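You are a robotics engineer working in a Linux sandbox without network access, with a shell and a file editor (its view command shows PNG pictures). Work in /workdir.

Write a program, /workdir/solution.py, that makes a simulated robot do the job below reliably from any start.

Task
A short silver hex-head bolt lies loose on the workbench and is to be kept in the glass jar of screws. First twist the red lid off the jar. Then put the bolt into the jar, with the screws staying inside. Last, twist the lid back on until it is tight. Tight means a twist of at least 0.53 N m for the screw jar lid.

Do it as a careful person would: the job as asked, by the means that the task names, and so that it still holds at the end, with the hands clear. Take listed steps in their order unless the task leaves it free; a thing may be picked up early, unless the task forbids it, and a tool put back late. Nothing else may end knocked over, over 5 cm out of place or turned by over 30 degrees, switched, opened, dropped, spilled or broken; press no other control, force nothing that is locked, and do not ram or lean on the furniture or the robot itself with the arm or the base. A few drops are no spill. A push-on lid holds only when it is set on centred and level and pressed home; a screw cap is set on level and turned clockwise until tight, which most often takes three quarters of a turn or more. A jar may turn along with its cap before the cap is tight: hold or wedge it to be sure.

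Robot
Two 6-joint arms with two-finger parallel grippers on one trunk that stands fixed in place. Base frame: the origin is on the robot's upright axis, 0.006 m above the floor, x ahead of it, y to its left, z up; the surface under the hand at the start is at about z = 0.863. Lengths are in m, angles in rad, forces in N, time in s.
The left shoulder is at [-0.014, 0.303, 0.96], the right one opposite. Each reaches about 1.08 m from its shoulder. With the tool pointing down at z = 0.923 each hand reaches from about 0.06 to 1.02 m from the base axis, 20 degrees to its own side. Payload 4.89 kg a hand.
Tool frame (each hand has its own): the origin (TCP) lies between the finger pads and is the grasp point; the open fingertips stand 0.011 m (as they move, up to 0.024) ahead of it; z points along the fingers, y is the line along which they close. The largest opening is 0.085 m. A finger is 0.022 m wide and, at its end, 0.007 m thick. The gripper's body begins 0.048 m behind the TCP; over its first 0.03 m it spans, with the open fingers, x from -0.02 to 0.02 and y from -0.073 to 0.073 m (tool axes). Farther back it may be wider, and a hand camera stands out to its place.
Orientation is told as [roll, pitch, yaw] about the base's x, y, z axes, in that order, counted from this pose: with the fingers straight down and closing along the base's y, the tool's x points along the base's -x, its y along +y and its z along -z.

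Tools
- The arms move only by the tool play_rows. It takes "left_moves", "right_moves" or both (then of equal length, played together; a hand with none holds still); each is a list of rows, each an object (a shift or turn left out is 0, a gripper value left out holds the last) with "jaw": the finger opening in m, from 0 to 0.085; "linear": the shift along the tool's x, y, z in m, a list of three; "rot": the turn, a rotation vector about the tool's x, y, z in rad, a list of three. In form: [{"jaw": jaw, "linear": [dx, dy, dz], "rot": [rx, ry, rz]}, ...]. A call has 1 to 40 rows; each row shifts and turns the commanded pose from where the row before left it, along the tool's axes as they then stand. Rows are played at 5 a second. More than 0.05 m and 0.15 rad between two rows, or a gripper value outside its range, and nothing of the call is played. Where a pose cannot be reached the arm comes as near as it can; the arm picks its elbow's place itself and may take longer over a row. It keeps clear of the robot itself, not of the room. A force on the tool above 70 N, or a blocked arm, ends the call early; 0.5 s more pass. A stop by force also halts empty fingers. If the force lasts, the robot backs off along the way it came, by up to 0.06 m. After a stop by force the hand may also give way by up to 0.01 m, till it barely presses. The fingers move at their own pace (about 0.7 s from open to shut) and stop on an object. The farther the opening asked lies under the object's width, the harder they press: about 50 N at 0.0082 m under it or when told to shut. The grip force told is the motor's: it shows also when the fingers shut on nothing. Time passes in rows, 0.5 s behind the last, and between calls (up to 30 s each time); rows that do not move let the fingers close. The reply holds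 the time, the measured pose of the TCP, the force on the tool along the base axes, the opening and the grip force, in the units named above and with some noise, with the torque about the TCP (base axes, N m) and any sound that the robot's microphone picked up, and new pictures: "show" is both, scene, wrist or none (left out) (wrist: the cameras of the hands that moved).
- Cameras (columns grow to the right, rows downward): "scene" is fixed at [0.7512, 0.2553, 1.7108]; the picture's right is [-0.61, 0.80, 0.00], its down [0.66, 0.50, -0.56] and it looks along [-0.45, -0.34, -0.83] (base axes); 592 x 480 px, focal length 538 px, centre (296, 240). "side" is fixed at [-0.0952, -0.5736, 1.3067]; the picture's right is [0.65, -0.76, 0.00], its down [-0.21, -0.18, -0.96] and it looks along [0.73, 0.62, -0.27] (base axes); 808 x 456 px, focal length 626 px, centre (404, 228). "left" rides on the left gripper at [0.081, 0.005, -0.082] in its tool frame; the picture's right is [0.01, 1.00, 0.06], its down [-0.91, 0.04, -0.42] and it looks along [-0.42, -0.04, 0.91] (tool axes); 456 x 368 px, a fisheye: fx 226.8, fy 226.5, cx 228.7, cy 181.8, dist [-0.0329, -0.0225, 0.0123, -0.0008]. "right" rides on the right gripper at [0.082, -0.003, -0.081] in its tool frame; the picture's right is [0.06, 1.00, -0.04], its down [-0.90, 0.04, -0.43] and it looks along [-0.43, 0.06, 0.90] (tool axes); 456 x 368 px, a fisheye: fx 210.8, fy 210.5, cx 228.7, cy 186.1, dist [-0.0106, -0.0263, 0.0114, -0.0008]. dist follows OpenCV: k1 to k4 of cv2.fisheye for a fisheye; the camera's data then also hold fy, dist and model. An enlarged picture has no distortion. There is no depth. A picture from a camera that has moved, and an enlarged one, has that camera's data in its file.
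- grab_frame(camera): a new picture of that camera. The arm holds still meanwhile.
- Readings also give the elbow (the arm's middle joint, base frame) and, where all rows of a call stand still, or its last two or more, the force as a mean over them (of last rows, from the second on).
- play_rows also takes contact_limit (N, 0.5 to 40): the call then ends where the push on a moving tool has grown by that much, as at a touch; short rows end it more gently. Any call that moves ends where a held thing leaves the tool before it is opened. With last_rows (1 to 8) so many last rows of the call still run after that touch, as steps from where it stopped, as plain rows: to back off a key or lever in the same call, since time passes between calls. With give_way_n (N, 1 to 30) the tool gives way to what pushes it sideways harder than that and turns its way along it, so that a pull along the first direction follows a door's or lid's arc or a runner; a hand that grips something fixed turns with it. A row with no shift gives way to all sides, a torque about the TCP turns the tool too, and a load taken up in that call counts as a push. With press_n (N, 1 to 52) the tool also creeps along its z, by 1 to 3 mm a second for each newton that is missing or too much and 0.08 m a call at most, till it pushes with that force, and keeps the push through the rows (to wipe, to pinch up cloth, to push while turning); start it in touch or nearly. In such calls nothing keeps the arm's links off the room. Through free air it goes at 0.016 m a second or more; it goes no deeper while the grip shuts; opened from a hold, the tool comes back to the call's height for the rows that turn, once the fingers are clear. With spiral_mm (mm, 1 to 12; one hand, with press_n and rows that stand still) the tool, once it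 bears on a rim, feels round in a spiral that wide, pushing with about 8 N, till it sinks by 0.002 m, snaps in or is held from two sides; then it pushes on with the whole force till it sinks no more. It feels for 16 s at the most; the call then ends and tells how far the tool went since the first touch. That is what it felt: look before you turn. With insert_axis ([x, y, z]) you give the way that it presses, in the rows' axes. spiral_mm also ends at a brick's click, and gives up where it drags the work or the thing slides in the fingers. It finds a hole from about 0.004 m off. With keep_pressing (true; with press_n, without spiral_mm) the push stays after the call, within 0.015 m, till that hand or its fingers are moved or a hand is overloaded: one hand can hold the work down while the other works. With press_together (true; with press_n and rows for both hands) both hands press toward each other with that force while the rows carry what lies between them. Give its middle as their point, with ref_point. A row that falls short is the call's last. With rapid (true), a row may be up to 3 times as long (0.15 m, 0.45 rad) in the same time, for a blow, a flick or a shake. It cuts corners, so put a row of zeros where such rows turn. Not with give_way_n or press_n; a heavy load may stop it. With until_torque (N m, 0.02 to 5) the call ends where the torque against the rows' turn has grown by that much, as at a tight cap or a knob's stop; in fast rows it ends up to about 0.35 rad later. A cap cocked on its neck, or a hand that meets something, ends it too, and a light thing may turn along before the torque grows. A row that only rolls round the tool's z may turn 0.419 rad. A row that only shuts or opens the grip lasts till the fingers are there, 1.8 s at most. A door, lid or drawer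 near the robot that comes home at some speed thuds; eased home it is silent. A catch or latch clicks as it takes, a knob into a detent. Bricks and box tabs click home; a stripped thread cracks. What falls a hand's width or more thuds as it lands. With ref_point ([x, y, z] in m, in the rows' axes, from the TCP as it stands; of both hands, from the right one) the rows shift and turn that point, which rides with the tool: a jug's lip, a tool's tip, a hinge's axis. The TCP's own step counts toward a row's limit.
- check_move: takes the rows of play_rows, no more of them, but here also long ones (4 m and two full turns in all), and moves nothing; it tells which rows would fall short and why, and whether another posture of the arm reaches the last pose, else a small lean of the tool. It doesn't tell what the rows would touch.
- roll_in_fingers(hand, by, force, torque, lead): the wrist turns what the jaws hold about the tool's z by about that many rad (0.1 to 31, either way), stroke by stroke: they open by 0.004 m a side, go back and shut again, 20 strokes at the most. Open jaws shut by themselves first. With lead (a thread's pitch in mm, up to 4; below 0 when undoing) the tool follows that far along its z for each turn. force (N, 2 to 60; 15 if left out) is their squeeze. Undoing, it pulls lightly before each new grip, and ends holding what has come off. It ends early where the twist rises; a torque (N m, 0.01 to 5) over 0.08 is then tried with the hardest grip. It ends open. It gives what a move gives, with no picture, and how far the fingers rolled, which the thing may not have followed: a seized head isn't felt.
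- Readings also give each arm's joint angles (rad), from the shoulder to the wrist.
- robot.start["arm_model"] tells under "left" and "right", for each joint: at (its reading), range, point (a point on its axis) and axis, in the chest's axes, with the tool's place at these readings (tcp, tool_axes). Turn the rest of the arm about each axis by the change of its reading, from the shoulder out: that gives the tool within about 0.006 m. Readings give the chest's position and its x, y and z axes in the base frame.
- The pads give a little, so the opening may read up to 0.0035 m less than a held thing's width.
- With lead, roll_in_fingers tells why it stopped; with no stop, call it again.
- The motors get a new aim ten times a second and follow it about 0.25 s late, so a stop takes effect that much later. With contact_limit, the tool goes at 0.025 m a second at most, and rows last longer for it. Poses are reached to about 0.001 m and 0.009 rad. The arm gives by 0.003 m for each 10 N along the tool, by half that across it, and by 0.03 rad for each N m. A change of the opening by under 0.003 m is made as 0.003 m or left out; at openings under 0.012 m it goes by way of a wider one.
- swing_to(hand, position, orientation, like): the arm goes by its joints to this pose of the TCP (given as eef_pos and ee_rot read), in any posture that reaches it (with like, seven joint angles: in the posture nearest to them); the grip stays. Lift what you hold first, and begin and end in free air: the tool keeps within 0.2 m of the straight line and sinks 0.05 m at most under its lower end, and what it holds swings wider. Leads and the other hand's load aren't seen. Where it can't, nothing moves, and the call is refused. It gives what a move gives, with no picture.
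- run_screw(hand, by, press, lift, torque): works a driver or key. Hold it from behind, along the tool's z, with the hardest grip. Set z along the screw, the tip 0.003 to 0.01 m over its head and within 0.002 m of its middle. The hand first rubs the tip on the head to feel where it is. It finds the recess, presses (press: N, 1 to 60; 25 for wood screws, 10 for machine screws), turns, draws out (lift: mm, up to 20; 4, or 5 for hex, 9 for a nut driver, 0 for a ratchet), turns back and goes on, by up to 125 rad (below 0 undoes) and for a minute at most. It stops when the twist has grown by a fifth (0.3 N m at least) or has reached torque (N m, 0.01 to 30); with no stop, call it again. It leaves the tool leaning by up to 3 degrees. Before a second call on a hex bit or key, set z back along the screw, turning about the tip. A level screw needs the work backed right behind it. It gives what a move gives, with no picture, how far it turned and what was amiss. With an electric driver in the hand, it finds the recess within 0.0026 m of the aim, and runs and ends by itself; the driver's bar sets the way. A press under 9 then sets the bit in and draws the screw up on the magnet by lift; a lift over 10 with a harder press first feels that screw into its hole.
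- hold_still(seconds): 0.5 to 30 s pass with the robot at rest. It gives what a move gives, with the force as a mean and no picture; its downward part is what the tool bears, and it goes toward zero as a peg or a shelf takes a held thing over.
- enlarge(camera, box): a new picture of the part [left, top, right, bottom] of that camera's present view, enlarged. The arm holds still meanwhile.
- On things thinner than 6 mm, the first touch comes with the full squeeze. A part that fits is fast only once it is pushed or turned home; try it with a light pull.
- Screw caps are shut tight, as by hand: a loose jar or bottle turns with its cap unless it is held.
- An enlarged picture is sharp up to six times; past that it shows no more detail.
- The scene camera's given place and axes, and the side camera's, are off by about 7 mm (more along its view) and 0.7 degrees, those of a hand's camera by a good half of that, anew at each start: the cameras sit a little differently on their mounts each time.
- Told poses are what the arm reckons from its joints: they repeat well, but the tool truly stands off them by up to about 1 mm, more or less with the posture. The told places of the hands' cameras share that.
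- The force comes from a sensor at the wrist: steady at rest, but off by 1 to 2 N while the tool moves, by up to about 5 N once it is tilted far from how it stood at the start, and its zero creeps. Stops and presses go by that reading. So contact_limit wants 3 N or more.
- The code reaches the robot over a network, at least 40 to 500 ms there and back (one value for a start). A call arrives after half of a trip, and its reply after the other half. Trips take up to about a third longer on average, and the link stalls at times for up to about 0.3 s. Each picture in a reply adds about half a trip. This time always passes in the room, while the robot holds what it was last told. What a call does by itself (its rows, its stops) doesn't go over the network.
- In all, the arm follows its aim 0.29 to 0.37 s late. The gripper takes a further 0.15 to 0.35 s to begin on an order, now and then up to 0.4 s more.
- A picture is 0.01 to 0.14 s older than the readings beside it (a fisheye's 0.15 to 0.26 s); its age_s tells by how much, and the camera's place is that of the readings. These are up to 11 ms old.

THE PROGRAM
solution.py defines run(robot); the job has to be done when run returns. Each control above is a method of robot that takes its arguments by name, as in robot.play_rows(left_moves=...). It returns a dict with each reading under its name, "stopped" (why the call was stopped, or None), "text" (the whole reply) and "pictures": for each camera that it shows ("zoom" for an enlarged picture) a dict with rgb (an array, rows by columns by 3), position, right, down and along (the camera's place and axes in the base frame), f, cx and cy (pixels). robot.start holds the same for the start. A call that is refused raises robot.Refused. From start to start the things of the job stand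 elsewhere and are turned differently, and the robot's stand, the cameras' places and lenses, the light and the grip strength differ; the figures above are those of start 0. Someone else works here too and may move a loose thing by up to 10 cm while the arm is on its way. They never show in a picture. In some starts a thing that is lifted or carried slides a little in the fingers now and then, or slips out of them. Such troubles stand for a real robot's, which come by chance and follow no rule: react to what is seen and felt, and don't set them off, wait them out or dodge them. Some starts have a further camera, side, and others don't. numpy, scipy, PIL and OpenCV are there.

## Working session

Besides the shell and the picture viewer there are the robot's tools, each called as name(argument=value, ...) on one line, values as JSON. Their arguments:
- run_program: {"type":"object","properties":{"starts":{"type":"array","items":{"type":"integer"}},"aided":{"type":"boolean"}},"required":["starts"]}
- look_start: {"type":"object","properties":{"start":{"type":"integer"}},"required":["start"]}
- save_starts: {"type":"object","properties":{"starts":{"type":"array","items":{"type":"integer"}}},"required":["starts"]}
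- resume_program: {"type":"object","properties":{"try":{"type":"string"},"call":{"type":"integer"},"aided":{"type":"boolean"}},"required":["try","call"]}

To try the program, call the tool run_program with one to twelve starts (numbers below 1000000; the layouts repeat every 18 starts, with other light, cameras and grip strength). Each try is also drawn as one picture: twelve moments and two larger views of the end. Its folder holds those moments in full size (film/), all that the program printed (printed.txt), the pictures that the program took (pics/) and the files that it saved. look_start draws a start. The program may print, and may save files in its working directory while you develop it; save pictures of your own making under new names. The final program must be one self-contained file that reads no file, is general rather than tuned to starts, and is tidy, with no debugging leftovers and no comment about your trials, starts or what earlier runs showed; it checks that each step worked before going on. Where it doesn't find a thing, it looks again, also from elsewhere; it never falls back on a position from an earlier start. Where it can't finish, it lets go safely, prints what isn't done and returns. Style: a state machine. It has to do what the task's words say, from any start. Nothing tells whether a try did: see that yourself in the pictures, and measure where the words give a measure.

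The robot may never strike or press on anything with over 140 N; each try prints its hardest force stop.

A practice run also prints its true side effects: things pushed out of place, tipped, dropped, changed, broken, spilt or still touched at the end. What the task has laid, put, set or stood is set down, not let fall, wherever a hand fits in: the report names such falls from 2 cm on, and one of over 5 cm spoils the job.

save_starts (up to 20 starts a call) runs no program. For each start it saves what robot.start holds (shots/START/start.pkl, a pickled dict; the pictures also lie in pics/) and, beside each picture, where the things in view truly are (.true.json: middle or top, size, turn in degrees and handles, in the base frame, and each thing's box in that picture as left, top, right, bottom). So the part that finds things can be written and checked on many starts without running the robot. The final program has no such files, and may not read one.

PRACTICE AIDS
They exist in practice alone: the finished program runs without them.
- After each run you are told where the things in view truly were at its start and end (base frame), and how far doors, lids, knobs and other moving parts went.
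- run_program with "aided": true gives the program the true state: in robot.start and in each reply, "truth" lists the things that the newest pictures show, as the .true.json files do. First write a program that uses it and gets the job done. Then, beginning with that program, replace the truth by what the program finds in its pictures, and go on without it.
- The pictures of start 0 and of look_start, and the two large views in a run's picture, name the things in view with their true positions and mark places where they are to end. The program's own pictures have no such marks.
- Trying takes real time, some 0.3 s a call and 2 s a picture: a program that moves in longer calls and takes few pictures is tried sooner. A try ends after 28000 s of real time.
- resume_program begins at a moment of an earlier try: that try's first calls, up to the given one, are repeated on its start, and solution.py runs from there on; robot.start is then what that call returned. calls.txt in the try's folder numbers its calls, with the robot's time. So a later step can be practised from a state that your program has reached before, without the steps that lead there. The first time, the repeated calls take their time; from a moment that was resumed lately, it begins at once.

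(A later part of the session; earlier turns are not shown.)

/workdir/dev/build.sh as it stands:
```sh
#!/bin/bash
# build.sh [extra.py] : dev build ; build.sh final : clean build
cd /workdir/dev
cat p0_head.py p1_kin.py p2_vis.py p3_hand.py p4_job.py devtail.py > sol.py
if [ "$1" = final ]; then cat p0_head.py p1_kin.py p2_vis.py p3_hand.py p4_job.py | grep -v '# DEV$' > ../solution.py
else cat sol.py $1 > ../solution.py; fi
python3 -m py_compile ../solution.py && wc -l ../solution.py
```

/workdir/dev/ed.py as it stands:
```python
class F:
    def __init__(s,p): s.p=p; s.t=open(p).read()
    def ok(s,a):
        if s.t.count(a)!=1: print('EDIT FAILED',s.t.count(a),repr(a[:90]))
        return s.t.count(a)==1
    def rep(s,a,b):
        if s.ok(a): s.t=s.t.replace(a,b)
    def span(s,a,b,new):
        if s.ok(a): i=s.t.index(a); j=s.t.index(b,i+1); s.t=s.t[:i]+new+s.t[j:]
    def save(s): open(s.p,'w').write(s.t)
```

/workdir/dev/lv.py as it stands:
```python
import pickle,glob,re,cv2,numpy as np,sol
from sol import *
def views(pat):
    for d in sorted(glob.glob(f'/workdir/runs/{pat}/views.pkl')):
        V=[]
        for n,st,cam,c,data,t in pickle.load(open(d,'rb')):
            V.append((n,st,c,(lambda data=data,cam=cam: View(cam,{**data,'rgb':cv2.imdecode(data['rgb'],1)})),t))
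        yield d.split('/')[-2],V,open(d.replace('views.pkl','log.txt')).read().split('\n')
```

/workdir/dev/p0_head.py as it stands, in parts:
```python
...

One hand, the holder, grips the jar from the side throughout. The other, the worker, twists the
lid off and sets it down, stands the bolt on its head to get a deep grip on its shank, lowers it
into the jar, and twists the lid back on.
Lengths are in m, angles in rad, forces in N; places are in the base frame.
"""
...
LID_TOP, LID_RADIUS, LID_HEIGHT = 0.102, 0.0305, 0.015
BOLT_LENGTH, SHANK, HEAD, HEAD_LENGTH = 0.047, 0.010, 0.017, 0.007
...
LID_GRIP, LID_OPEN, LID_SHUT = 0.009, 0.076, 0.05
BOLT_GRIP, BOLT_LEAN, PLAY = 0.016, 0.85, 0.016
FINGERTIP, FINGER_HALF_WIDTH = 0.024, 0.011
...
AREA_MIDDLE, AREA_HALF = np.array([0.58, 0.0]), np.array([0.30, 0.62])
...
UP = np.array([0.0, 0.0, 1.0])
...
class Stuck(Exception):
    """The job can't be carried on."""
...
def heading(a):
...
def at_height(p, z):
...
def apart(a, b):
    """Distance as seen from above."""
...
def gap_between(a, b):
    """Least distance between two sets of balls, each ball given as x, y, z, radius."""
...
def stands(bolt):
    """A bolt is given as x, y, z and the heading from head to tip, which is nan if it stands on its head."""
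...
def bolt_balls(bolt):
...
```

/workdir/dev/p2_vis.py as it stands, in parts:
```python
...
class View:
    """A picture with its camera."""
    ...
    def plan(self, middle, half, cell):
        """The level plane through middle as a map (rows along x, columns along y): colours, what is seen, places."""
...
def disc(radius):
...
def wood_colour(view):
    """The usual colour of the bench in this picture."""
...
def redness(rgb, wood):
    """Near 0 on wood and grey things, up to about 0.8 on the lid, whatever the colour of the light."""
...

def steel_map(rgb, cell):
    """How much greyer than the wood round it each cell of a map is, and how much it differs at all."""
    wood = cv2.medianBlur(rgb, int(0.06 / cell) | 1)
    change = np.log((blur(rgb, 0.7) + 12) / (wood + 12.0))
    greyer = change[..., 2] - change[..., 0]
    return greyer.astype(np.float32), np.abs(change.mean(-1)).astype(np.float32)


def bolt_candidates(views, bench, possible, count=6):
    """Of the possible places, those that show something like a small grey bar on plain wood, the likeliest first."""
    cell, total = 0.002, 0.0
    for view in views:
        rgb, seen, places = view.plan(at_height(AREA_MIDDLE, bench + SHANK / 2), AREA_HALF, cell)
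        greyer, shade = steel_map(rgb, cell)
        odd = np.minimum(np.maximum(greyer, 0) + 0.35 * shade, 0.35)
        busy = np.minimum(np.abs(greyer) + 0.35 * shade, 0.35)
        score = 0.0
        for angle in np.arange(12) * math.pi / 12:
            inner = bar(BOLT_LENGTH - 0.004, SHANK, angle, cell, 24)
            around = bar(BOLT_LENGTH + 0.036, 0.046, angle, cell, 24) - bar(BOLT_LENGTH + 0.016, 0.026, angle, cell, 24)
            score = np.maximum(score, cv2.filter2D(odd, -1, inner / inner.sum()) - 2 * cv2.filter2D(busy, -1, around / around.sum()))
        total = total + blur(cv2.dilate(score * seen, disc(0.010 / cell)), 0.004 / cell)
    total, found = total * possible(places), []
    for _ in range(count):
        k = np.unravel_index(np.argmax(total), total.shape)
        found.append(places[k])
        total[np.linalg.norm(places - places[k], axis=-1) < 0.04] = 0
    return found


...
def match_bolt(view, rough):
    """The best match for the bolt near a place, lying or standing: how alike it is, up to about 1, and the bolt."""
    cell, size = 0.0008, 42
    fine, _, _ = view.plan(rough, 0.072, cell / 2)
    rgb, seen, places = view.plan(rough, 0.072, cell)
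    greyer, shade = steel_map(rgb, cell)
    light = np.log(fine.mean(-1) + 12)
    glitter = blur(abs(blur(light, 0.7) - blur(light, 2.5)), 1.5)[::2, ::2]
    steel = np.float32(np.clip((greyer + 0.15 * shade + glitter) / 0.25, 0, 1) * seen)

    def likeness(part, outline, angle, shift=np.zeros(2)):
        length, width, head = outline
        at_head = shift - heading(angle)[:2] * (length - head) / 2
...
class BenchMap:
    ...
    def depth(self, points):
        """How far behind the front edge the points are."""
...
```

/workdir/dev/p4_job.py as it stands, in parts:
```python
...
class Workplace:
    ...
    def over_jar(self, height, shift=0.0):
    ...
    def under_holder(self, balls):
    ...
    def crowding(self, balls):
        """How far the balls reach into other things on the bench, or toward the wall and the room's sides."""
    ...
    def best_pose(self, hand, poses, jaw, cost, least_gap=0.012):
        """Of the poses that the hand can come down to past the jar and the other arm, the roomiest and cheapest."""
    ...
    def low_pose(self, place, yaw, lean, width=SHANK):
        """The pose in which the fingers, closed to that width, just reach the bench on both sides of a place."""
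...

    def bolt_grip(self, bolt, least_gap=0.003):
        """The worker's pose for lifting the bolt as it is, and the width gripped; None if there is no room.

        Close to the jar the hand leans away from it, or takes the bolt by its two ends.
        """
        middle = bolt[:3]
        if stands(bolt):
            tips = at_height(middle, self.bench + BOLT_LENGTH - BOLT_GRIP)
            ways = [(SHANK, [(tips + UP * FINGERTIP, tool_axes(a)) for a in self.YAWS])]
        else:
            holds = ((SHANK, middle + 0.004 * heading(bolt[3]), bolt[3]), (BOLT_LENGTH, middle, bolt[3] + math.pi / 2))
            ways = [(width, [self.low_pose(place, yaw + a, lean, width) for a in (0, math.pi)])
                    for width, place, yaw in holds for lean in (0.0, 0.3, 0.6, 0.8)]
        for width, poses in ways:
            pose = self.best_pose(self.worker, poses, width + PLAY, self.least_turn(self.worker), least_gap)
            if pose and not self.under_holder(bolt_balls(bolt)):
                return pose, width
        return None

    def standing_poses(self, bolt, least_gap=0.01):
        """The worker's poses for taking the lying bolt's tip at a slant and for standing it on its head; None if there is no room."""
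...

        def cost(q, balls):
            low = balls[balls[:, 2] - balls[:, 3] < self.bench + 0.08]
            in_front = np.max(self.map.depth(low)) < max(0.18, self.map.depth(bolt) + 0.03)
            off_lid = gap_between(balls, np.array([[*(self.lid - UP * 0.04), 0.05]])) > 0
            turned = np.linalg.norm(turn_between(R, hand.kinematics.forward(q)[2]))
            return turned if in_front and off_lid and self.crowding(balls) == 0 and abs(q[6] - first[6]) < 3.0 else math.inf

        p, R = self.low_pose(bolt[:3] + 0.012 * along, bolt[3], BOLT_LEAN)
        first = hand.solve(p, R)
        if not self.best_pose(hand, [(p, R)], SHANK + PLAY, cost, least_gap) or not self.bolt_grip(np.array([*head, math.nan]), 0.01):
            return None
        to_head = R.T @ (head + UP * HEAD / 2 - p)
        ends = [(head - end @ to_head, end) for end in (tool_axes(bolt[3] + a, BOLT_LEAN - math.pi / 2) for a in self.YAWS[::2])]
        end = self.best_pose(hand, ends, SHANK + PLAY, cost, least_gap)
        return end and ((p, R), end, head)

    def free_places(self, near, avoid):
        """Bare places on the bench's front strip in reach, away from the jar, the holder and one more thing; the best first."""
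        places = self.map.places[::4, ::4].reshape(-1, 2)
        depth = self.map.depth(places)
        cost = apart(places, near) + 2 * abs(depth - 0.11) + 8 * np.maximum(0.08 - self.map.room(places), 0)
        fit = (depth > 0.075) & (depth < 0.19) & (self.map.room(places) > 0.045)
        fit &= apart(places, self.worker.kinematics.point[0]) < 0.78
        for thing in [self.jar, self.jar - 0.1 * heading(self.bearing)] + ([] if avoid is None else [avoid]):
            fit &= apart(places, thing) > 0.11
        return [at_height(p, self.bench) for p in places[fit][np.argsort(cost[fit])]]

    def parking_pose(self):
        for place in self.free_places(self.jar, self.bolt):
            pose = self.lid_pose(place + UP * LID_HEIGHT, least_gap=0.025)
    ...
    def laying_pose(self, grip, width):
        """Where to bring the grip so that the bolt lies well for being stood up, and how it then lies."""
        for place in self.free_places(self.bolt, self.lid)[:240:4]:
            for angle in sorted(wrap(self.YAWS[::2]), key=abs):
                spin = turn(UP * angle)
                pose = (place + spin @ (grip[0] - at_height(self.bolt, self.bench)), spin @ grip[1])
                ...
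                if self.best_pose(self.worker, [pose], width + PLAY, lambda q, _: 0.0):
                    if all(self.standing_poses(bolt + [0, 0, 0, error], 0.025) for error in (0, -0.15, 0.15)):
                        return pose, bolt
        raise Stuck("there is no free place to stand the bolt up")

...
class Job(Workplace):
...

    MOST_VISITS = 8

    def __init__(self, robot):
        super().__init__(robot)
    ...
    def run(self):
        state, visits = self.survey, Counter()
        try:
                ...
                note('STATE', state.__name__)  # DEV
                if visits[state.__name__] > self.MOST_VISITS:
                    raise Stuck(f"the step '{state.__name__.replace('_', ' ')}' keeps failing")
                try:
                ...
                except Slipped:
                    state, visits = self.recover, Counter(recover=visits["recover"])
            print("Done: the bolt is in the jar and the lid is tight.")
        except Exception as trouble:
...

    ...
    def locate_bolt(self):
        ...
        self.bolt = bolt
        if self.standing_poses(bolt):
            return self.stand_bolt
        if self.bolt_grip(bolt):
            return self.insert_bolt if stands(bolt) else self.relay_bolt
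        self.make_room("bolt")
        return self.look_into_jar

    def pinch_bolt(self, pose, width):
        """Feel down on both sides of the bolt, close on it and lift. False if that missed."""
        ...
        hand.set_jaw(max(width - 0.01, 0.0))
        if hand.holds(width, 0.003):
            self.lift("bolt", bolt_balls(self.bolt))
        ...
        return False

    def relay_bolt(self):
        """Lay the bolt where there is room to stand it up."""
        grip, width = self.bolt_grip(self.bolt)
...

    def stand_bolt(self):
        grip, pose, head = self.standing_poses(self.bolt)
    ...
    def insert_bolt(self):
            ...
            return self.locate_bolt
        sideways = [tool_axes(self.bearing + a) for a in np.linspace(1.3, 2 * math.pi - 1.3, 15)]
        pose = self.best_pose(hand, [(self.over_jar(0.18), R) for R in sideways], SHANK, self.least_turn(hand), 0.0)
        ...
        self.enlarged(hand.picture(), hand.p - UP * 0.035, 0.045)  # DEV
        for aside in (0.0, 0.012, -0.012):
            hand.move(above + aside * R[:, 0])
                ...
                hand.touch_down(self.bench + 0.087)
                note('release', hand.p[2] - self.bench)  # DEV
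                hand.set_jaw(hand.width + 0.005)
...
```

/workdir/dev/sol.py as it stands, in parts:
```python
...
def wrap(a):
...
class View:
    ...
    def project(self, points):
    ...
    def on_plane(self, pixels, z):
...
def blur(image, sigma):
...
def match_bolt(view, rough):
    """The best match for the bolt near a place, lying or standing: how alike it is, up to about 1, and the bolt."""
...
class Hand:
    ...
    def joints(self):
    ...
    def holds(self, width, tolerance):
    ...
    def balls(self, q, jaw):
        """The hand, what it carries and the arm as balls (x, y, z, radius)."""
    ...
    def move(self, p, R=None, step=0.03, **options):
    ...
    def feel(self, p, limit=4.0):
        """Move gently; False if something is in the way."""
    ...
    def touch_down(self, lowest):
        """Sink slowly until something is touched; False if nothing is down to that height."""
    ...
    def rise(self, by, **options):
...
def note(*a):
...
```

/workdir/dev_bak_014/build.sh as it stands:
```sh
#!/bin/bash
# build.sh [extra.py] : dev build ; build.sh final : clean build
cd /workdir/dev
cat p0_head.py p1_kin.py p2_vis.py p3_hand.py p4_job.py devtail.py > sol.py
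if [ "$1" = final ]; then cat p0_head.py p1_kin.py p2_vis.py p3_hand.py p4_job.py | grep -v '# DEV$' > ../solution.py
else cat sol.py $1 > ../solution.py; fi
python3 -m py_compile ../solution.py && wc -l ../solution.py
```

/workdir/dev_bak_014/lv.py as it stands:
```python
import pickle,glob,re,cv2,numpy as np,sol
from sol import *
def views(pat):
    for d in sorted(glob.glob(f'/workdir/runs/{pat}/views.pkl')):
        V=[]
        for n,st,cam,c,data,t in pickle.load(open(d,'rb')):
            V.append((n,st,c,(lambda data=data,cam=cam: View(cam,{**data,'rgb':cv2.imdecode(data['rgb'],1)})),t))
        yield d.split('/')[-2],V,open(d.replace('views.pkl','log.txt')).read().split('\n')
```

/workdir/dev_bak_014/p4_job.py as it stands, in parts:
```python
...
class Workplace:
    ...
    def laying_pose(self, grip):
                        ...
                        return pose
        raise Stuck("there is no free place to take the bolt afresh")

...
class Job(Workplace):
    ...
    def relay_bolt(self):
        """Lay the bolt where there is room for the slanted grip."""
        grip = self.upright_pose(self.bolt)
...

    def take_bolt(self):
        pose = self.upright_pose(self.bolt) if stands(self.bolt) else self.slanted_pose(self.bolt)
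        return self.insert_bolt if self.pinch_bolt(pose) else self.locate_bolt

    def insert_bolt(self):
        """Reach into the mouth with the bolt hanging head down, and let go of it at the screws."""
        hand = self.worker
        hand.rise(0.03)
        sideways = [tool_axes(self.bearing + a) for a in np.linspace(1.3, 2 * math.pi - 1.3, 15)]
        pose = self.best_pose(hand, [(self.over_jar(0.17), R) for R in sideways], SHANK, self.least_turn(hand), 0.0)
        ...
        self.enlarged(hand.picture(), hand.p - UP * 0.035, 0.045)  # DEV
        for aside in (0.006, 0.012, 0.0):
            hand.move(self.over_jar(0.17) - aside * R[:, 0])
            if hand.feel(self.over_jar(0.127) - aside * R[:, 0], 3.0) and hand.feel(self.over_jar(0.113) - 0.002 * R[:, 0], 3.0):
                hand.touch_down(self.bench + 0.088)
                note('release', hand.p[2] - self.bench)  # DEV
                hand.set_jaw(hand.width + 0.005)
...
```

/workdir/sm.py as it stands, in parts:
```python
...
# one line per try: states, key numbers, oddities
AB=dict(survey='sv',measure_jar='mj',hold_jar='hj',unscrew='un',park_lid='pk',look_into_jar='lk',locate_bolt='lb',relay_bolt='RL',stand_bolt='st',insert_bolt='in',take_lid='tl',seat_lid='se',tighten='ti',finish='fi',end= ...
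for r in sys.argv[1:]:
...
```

```bash
cd /workdir/dev && cp -r /workdir/dev /workdir/dev_bak_018 && cat > edit.py <<'EOF'
from ed import F
f=F('p0_head.py')
f.span('One hand, the holder','Lengths are','''One hand, the holder, grips the jar from the side. The other, the worker, twists the lid off and
sets it down, takes the bolt so that it hangs head down, lowers it into the jar, and twists the
lid back on.
''')
f.rep('BOLT_GRIP, BOLT_LEAN, PLAY = 0.016,','BOLT_GRIP, BOLT_LEAN, PLAY = 0.020,')
f.save()

f=F('p4_job.py')
f.span('''        for width, poses in ways:
            pose = self.best_pose(self.worker, poses, width + PLAY''','    def free_places','''
        def cost(q, balls):
            return abs(q[6] - self.worker.joints[6]) / 3 if self.off_lid(balls, bolt) else math.inf

        for width, poses in ways:
            pose = self.best_pose(self.worker, poses, width + PLAY, cost, 0.003)
            if pose and not self.under_holder(bolt_balls(bolt)):
                return pose, width
        return None

    def slanted_grip(self, bolt, least_gap=0.01):
        """Like bolt_grip, but taking the lying bolt's tip at a slant, so that it will hang head down from the upright hand."""
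        if stands(bolt):
            return None

        def cost(q, balls):
            low = balls[balls[:, 2] - balls[:, 3] < self.bench + 0.08]
            in_front = np.max(self.map.depth(low)) < max(0.18, self.map.depth(bolt) + 0.02)
            return 0.0 if in_front and self.off_lid(balls, bolt) and self.crowding(balls) == 0 else math.inf

        poses = [self.low_pose(bolt[:3] + 0.012 * heading(bolt[3]), bolt[3], BOLT_LEAN)]
        pose = self.best_pose(self.worker, poses, SHANK + PLAY, cost, least_gap)
        return pose and (pose, SHANK)

    def off_lid(self, balls, bolt):
        """Whether the balls keep off the parked lid, unless the bolt itself has landed on that."""
        return apart(bolt, self.lid) < LID_RADIUS or gap_between(balls, np.array([[*(self.lid - UP * 0.04), 0.05]])) > 0

''')
f.rep('def bolt_grip(self, bolt, least_gap=0.003):','def bolt_grip(self, bolt):')
f.rep('so that the bolt lies well for being stood up, and','so that the bolt lies well for the slanted one, and')
f.rep('self.standing_poses(bolt + [0, 0, 0, error], 0.025)','self.slanted_grip(bolt + [0, 0, 0, error], 0.025)')
f.rep('there is no free place to stand the bolt up','there is no free place to take the bolt afresh')
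f.rep('''        if self.standing_poses(bolt):
            return self.stand_bolt
        if self.bolt_grip(bolt):
            return self.insert_bolt if stands(bolt) else self.relay_bolt
''','''        if self.slanted_grip(bolt):
            return self.take_bolt
        if self.bolt_grip(bolt):
            return self.take_bolt if stands(bolt) else self.relay_bolt
''')
f.rep('if hand.holds(width, 0.003):','if hand.holds(width + 0.003, 0.006):')
f.rep('Lay the bolt where there is room to stand it up.','Lay the bolt where there is room for the slanted grip.')
f.span('    def stand_bolt(self):','        sideways = ','''    def take_bolt(self):
        grip = self.slanted_grip(self.bolt) or self.bolt_grip(self.bolt)
        return self.insert_bolt if self.pinch_bolt(*grip) else self.locate_bolt

    def insert_bolt(self):
        """Reach into the mouth with the bolt hanging head down, and let go of it at the screws."""
        hand = self.worker
        hand.rise(0.03)
''')
f.span('        for aside in (0.0, 0.012, -0.012):',"                note('release'",'''        for aside in (0.006, 0.012, 0.0):
            hand.move(self.over_jar(0.17, -aside * R[:, 0]))
            if hand.feel(self.over_jar(0.127, -aside * R[:, 0]), 3.0) and hand.feel(self.over_jar(0.113, -0.002 * R[:, 0]), 3.0):
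                hand.touch_down(self.bench + 0.088)
''')
f.rep('    MOST_VISITS = 8\n','    MOST_VISITS, MOST_SLIPS = 10, 20\n')
f.rep('state, visits = self.survey, Counter()','state, visits, slips = self.survey, Counter(), 0')
f.rep('''                    state, visits = self.recover, Counter(recover=visits["recover"])
''','''                    state, visits, slips = self.recover, Counter(), slips + 1
''')
f.rep('''                if visits[state.__name__] > self.MOST_VISITS:
''','''                if slips > self.MOST_SLIPS and state != self.recover:
                    raise Stuck("things keep slipping from the fingers")
                if visits[state.__name__] > self.MOST_VISITS:
''')
f.save()

f=F('p2_vis.py')
f.rep('''def steel_map(rgb, cell):''','''def plan_without_lid(view, middle, half, cell):
    """Like View.plan, with everything red painted over in the colour of the bench."""
    rgb, seen, places = view.plan(middle, half, cell)
    wood = wood_colour(view)
    rgb[cv2.dilate(np.uint8(redness(rgb, wood) > 0.25), disc(0.0012 / cell)) > 0] = np.minimum(wood, 255)
    return rgb, seen, places


def steel_map(rgb, cell):''')
f.rep('rgb, seen, places = view.plan(at_height(AREA_MIDDLE','rgb, seen, places = plan_without_lid(view, at_height(AREA_MIDDLE')
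f.rep('fine, _, _ = view.plan(rough','fine, _, _ = plan_without_lid(view, rough')
f.rep('rgb, seen, places = view.plan(rough, 0.072','rgb, seen, places = plan_without_lid(view, rough, 0.072')
f.save()
f=F('../sm.py'); f.rep("stand_bolt='st'","take_bolt='tb'"); f.save()
EOF
cat t9.py; python3 t9.py '01[01348]_*' | tail -25; python3 edit.py; ./build.sh; python3 t9.py '01[01348]_*' | tail -25
```

```text
from lv import *
import sys
from multiprocessing import Pool
cv2.setNumThreads(1)
J=[]
for pat in sys.argv[1:]:
  for name,V,L in views(pat):
    z=float(re.findall(r'jar\[[^]]*, ([\d.]+)\]',L[0])[0])-.049+.005
    for n,st,c,mk,t in V:
        if c=='zoom' and st in('survey','locate_bolt','find_bolt'): J.append((name,n,mk(),t.get('short hex bolt'),z))
def f(k):
    name,n,v,b,z=J[k]; place=v.on_plane(v.size/2.,z); s,x=match_bolt(v,place)
    top=apart(v.position,place)<.02
    return k,s,x,top,apart(x,b['centre']) if b else 9,sol._LOG[-1]
with Pool() as P: Rr=P.map(f,range(len(J)))
T=[r for r in Rr if r[4]<.025]; F=[r for r in Rr if r[4]>=.025]
ly=lambda r:J[r[0]][3]['tilt']<45
print('true top',sorted(round(float(r[1]),2) for r in T if r[3] and ly(r))[:25],'maxerr',max(r[4] for r in T if r[3] and ly(r)))
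print('true other',sorted(round(float(r[1]),2) for r in T if not r[3] and ly(r))[:25])
print('wrong kind/heading',[(J[r[0]][:2],r[3],r[5]) for r in T if ly(r) and not abs(wrap(r[2][3]-np.radians(J[r[0]][3]['yaw'])))<.2])
print('standing',[(int(r[3]),r[5][8:],round(float(r[4]),3)) for r in T if not ly(r)][:14])
F.sort(key=lambda r:-r[1]); print('false',[(round(float(r[1]),2),'S' if np.isnan(r[2][3]) else 'L') for r in F[:24]])
ims=[]
for r in F[:12]+sorted(T,key=lambda r:r[1])[:6]:
    v=J[r[0]][2]; im=v.rgb[...,::-1].copy(); cv2.circle(im,tuple(v.project(r[2][:3]).astype(int).tolist()),5,(0,255,0),2); im=cv2.resize(im,(240,240)); cv2.putText(im,f'{J[r[0]][0][9:]}#{J[r[0]][1]} {r[5][8:]}',(2,14),0,.5,(255,255,255),1); ims.append(im)
while len(ims)%6: ims.append(ims[0]*0)
cv2.imwrite('/workdir/pics/m.png',np.vstack([np.hstack(ims[i:i+6]) for i in range(0,len(ims),6)]))
true top [0.76, 0.86, 0.86, 0.87, 0.87, 0.88, 0.88, 0.88, 0.88, 0.89, 0.89, 0.89, 0.89, 0.89, 0.9, 0.9, 0.91, 0.91, 0.91, 0.91, 0.92, 0.92, 0.92, 0.92, 0.92] maxerr 0.0072858813816806724
true other [0.72, 0.79, 0.8, 0.8, 0.81, 0.82, 0.82, 0.82, 0.84, 0.84, 0.85, 0.85, 0.85, 0.87, 0.87, 0.88, 0.88, 0.88, 0.89, 0.89, 0.89, 0.89, 0.89, 0.89, 0.89]
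wrong kind/heading [(('011_start11', 83), np.True_, 'boltfit 0.8096 0.0000 0.5922 0.0306'), (('014_start22', 156), np.True_, 'boltfit 0.7975 0.0000 0.5906 0.0342'), (('014_start30', 73), np.True_, 'boltfit 0.6809 0.0000 0.2025 0.0392')]
standing [(1, '0.5214 1.0000 0.8414 0.0409', 0.003), (0, '0.5197 1.0000 0.8453 0.0400', 0.003), (0, '0.7188 0.8311 0.8533 0.0349', 0.007), (0, '0.7088 1.0000 0.8434 0.0289', 0.007), (0, '0.8415 0.0000 0.8969 0.0461', 0.002), (1, '0.4685 0.8912 0.8778 0.0299', 0.004), (1, '0.4649 0.9912 0.8765 0.0300', 0.004), (0, '0.7137 1.0000 0.8461 0.0280', 0.007), (0, '0.7105 1.0000 0.8467 0.0287', 0.007), (0, '0.8433 0.0000 0.8975 0.0410', 0.002), (1, '0.4722 1.0000 0.8853 0.0298', 0.004), (1, '0.4734 0.7770 0.8837 0.0298', 0.004), (0, '0.7093 0.9165 0.8439 0.0281', 0.007), (0, '0.7082 1.0000 0.8449 0.0287', 0.007)]
false [(0.69, 'S'), (0.68, 'L'), (0.68, 'L'), (0.67, 'L'), (0.66, 'L'), (0.66, 'L'), (0.65, 'L'), (0.65, 'L'), (0.62, 'L'), (0.62, 'S'), (0.62, 'S'), (0.62, 'L'), (0.61, 'L'), (0.6, 'L'), (0.6, 'L'), (0.59, 'S'), (0.59, 'S'), (0.59, 'L'), (0.58, 'L'), (0.58, 'L'), (0.58, 'L'), (0.58, 'L'), (0.57, 'L'), (0.57, 'S')]
1493 ../solution.py
true top [0.76, 0.86, 0.86, 0.87, 0.87, 0.88, 0.88, 0.88, 0.88, 0.89, 0.89, 0.89, 0.89, 0.89, 0.9, 0.9, 0.91, 0.91, 0.91, 0.91, 0.92, 0.92, 0.92, 0.92, 0.92] maxerr 0.0072858813816806724
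true other [0.72, 0.79, 0.8, 0.8, 0.81, 0.82, 0.82, 0.82, 0.84, 0.84, 0.85, 0.85, 0.85, 0.87, 0.87, 0.88, 0.88, 0.88, 0.89, 0.89, 0.89, 0.89, 0.89, 0.89, 0.89]
wrong kind/heading [(('011_start11', 83), np.True_, 'boltfit 0.8096 0.0000 0.5922 0.0306'), (('014_start22', 156), np.True_, 'boltfit 0.7975 0.0000 0.5906 0.0342'), (('014_start30', 73), np.True_, 'boltfit 0.6809 0.0000 0.2025 0.0392')]
standing [(1, '0.5214 1.0000 0.8414 0.0409', 0.003), (0, '0.5197 1.0000 0.8453 0.0400', 0.003), (0, '0.7188 0.8311 0.8533 0.0349', 0.007), (0, '0.7088 1.0000 0.8434 0.0289', 0.007), (0, '0.8415 0.0000 0.8969 0.0461', 0.002), (1, '0.4685 0.8912 0.8778 0.0299', 0.004), (1, '0.4649 0.9912 0.8765 0.0300', 0.004), (0, '0.7137 1.0000 0.8461 0.0280', 0.007), (0, '0.7105 1.0000 0.8467 0.0287', 0.007), (0, '0.8433 0.0000 0.8975 0.0410', 0.002), (1, '0.4722 1.0000 0.8853 0.0298', 0.004), (1, '0.4734 0.7770 0.8837 0.0298', 0.004), (0, '0.7093 0.9165 0.8439 0.0281', 0.007), (0, '0.7082 1.0000 0.8449 0.0287', 0.007)]
false [(0.69, 'S'), (0.68, 'L'), (0.68, 'L'), (0.67, 'L'), (0.66, 'L'), (0.66, 'L'), (0.65, 'L'), (0.65, 'L'), (0.62, 'L'), (0.62, 'S'), (0.62, 'S'), (0.62, 'L'), (0.61, 'L'), (0.6, 'L'), (0.59, 'S'), (0.59, 'S'), (0.59, 'L'), (0.58, 'L'), (0.58, 'L'), (0.58, 'L'), (0.57, 'L'), (0.57, 'S'), (0.56, 'L'), (0.56, 'L')]
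```

```bash
cd /workdir/dev && sed -i "s/^ly=.*/ly=lambda r:J[r[0]][3]['centre'][2]-J[r[0]][4]<.011/; s/^for r in F\[:12\]+sorted(T,key=lambda r:r\[1\])\[:6\]:/for r in ([r for r in T if ly(r) and not abs(wrap(r[2][3]-np.radians(J[r[0]][3]['yaw'])))<.2]+sorted(T,key=lambda r:r[1]))[:6]:/; s/^print('standing.*/print('standing',sorted((round(float(r[1]),2),bool(np.isnan(r[2][3]))) for r in T if not ly(r) and r[3])[:10])/; s/(J\[r\[0\]\]\[:2\],r\[3\],r\[5\])/(J[r[0]][:2],r[5],np.degrees(r[2][3]).round(),J[r[0]][3]['yaw'],J[r[0]][3]['tilt'])/" t9.py && python3 t9.py '01[01348]_*'
```

```text
true top [0.76, 0.86, 0.86, 0.86, 0.86, 0.86, 0.86, 0.86, 0.86, 0.86, 0.87, 0.87, 0.87, 0.87, 0.88, 0.88, 0.88, 0.88, 0.89, 0.89, 0.89, 0.89, 0.89, 0.9, 0.9] maxerr 0.0072858813816806724
true other [0.57, 0.72, 0.75, 0.76, 0.79, 0.8, 0.8, 0.8, 0.81, 0.82, 0.82, 0.82, 0.84, 0.84, 0.85, 0.85, 0.85, 0.87, 0.87, 0.88, 0.88, 0.88, 0.89, 0.89, 0.89]
wrong kind/heading [(('011_start11', 83), 'boltfit 0.8096 0.0000 0.5922 0.0306', np.float64(-52.0), 132.0, 0), (('014_start21', 145), 'boltfit 0.6875 1.0000 0.6391 0.1111', np.float64(-117.0), 15.0, 90), (('014_start22', 156), 'boltfit 0.7975 0.0000 0.5906 0.0342', np.float64(120.0), -61.0, 0), (('014_start26', 116), 'boltfit 0.6791 0.0000 0.3271 0.0830', np.float64(171.0), -24.0, 90), (('014_start30', 73), 'boltfit 0.6809 0.0000 0.2025 0.0392', np.float64(79.0), -110.0, 0)]
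standing [(0.72, True), (0.75, True), (0.76, True), (0.77, True), (0.77, True), (0.77, True), (0.77, True), (0.78, True), (0.78, True), (0.78, True)]
false [(0.69, 'S'), (0.68, 'L'), (0.68, 'L'), (0.67, 'L'), (0.66, 'L'), (0.66, 'L'), (0.65, 'L'), (0.65, 'L'), (0.62, 'L'), (0.62, 'S'), (0.62, 'S'), (0.62, 'L'), (0.61, 'L'), (0.6, 'L'), (0.59, 'S'), (0.59, 'S'), (0.59, 'L'), (0.58, 'L'), (0.58, 'L'), (0.58, 'L'), (0.57, 'L'), (0.57, 'S'), (0.56, 'L'), (0.56, 'L')]
```

View /workdir/pics/m.png

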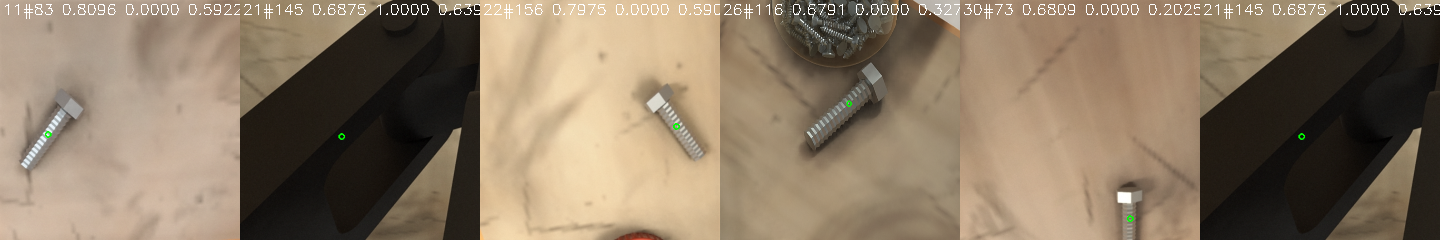

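```bash
cd /workdir/dev && cat > t13.py <<'EOF'
from lv import *
import sys
from multiprocessing import Pool
cv2.setNumThreads(1)
J=[]
for name,V,L in views('01[01348]_*'):
    z=float(re.findall(r'jar\[[^]]*, ([\d.]+)\]',L[0])[0])-.049+.005
    for n,st,c,mk,t in V:
        b=t.get('short hex bolt')
        if c=='zoom' and st=='locate_bolt' and b['centre'][2]-z<.011:
            v=mk()
            if apart(v.position,b['centre'])<.03: J.append((name,n,v,b,z))
def f(k):
    name,n,v,b,z=J[k]; s,x=match_bolt(v,v.on_plane(v.size/2.,z))
    if stands(x): return None
    right=abs(wrap(x[3]-np.radians(b['yaw'])))<1
    al=heading(x[3]); st=.0004; u=np.arange(-.04,.0401,st); w=np.arange(-.014,.0141,st)
    px=v.project(x[:3]+u[None,:,None]*al+w[:,None,None]*np.cross(UP,al)).astype(np.float32)
    im=cv2.remap(v.rgb,px[...,0],px[...,1],cv2.INTER_LINEAR,borderMode=cv2.BORDER_REPLICATE)
    return name,n,right,im
with Pool() as P: R=[r for r in P.map(f,range(len(J))) if r]
pickle.dump(R,open('/tmp/strips.pkl','wb')); print(len(R),sum(r[2] for r in R))
EOF
python3 t13.py; cat > t14.py <<'EOF'
import pickle,numpy as np,cv2
from sol import blur
R=pickle.load(open('/tmp/strips.pkl','rb')); st=.0004; u=np.arange(-.04,.0401,st); w=np.arange(-.014,.0141,st)
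out=[]
for name,n,right,im in R:
    L=np.log(im+12.); g=L.mean(-1)
    # stripe envelope -> middle of the thread
    e=abs(blur(g,.8)-blur(g,2.5))[abs(w)<.003].mean(0); e=np.minimum(np.convolve(e,np.ones(7)/7,'same'),np.median(e[abs(u)<.012])*.7)
    c=u[np.argmax(np.convolve(e,np.ones(100),'same'))]
    edge=np.minimum(np.linalg.norm(np.gradient(blur(L,1),axis=0),axis=-1),.04)
    def side(s):
        best=0
        for d in np.arange(.015,.0281,.001):
            m=edge[:,abs(u-s*d)<.003].mean(1)
            best=max(best,min(m[(w*k>.0065)&(w*k<.0105)].max() for k in(1,-1)))
        return best
    out.append(((side(-1)-side(1))*(1 if right else -1),right,name,n,c))
out.sort(); print([(round(float(o[0]),3),bool(o[1]),o[2][:3]+o[2][9:],o[3]) for o in out[:14]]); print([(round(float(o[0]),3)) for o in out if not o[1]], np.median([o[0] for o in out]))
EOF
python3 t14.py
```

```text
112 112
[(-0.004, True, '01421', 164), (-0.003, True, '01830', 201), (-0.003, True, '01830', 242), (-0.003, True, '01830', 265), (-0.002, True, '01422', 90), (-0.002, True, '01830', 211), (-0.002, True, '01830', 222), (-0.002, True, '01830', 275), (-0.002, True, '01830', 232), (-0.002, True, '01830', 254), (-0.001, True, '01422', 103), (-0.001, True, '01111', 86), (-0.001, True, '0113', 57), (-0.0, True, '01849', 59)]
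[] 0.0041391198
```

```bash
cd /workdir/dev && ./build.sh && python3 t12.py 4 | cut -c1-400
```

```text
1493 ../solution.py
true: [(0, 'reltakins'), (1, 'takins'), (2, 'takins'), (3, 'reltakins'), (4, 'takins'), (5, 'reltakins'), (6, 'reltakins'), (7, 'takins'), (8, 'reltakins'), (9, 'reltakins'), (10, 'takins'), (11, 'reltakins'), (12, 'reltakins'), (13, 'takins'), (14, 'reltakins'), (15, 'reltakins'), (16, 'takins'), (17, 'reltakins')]
true 18 / 18 cpu 0.2 {'rel tak ins': 11, 'tak ins': 7}
near 65 / 72 cpu 0.6 {'loo tak ins loo hol': 14, 'loo rel tak ins loo hol': 17, 'rel tak ins': 21, 'tak ins': 13}
    loo loc tak ins the left hand has no clear way['insert_bolt', 'travel']boltTrue [(13, (0.013, -0.085))]
    loo loc loo loc the bolt lies where the fingers can't get at it['locate_bolt', 'make_room']NoneFalse [(1, (-0.048, 0.005)), (9, (-0.043, 0.023)), (12, (0.045, -0.019)), (15, (0.017, 0.058))]
    loo loc the left hand has no clear way['locate_bolt', 'make_room', 'rest_holder', 'rest_worker', 'travel']NoneTrue [(9, (-0.071, -0.1)), (9, (-0.013, -0.069))]
moved 72 / 72 cpu 0.3 {'tak ins': 37, 'rel tak ins': 35}
lid 72 / 72 cpu 0 {'loo tak': 65, 'loo tak tak par loo hol loo tak': 7}
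```

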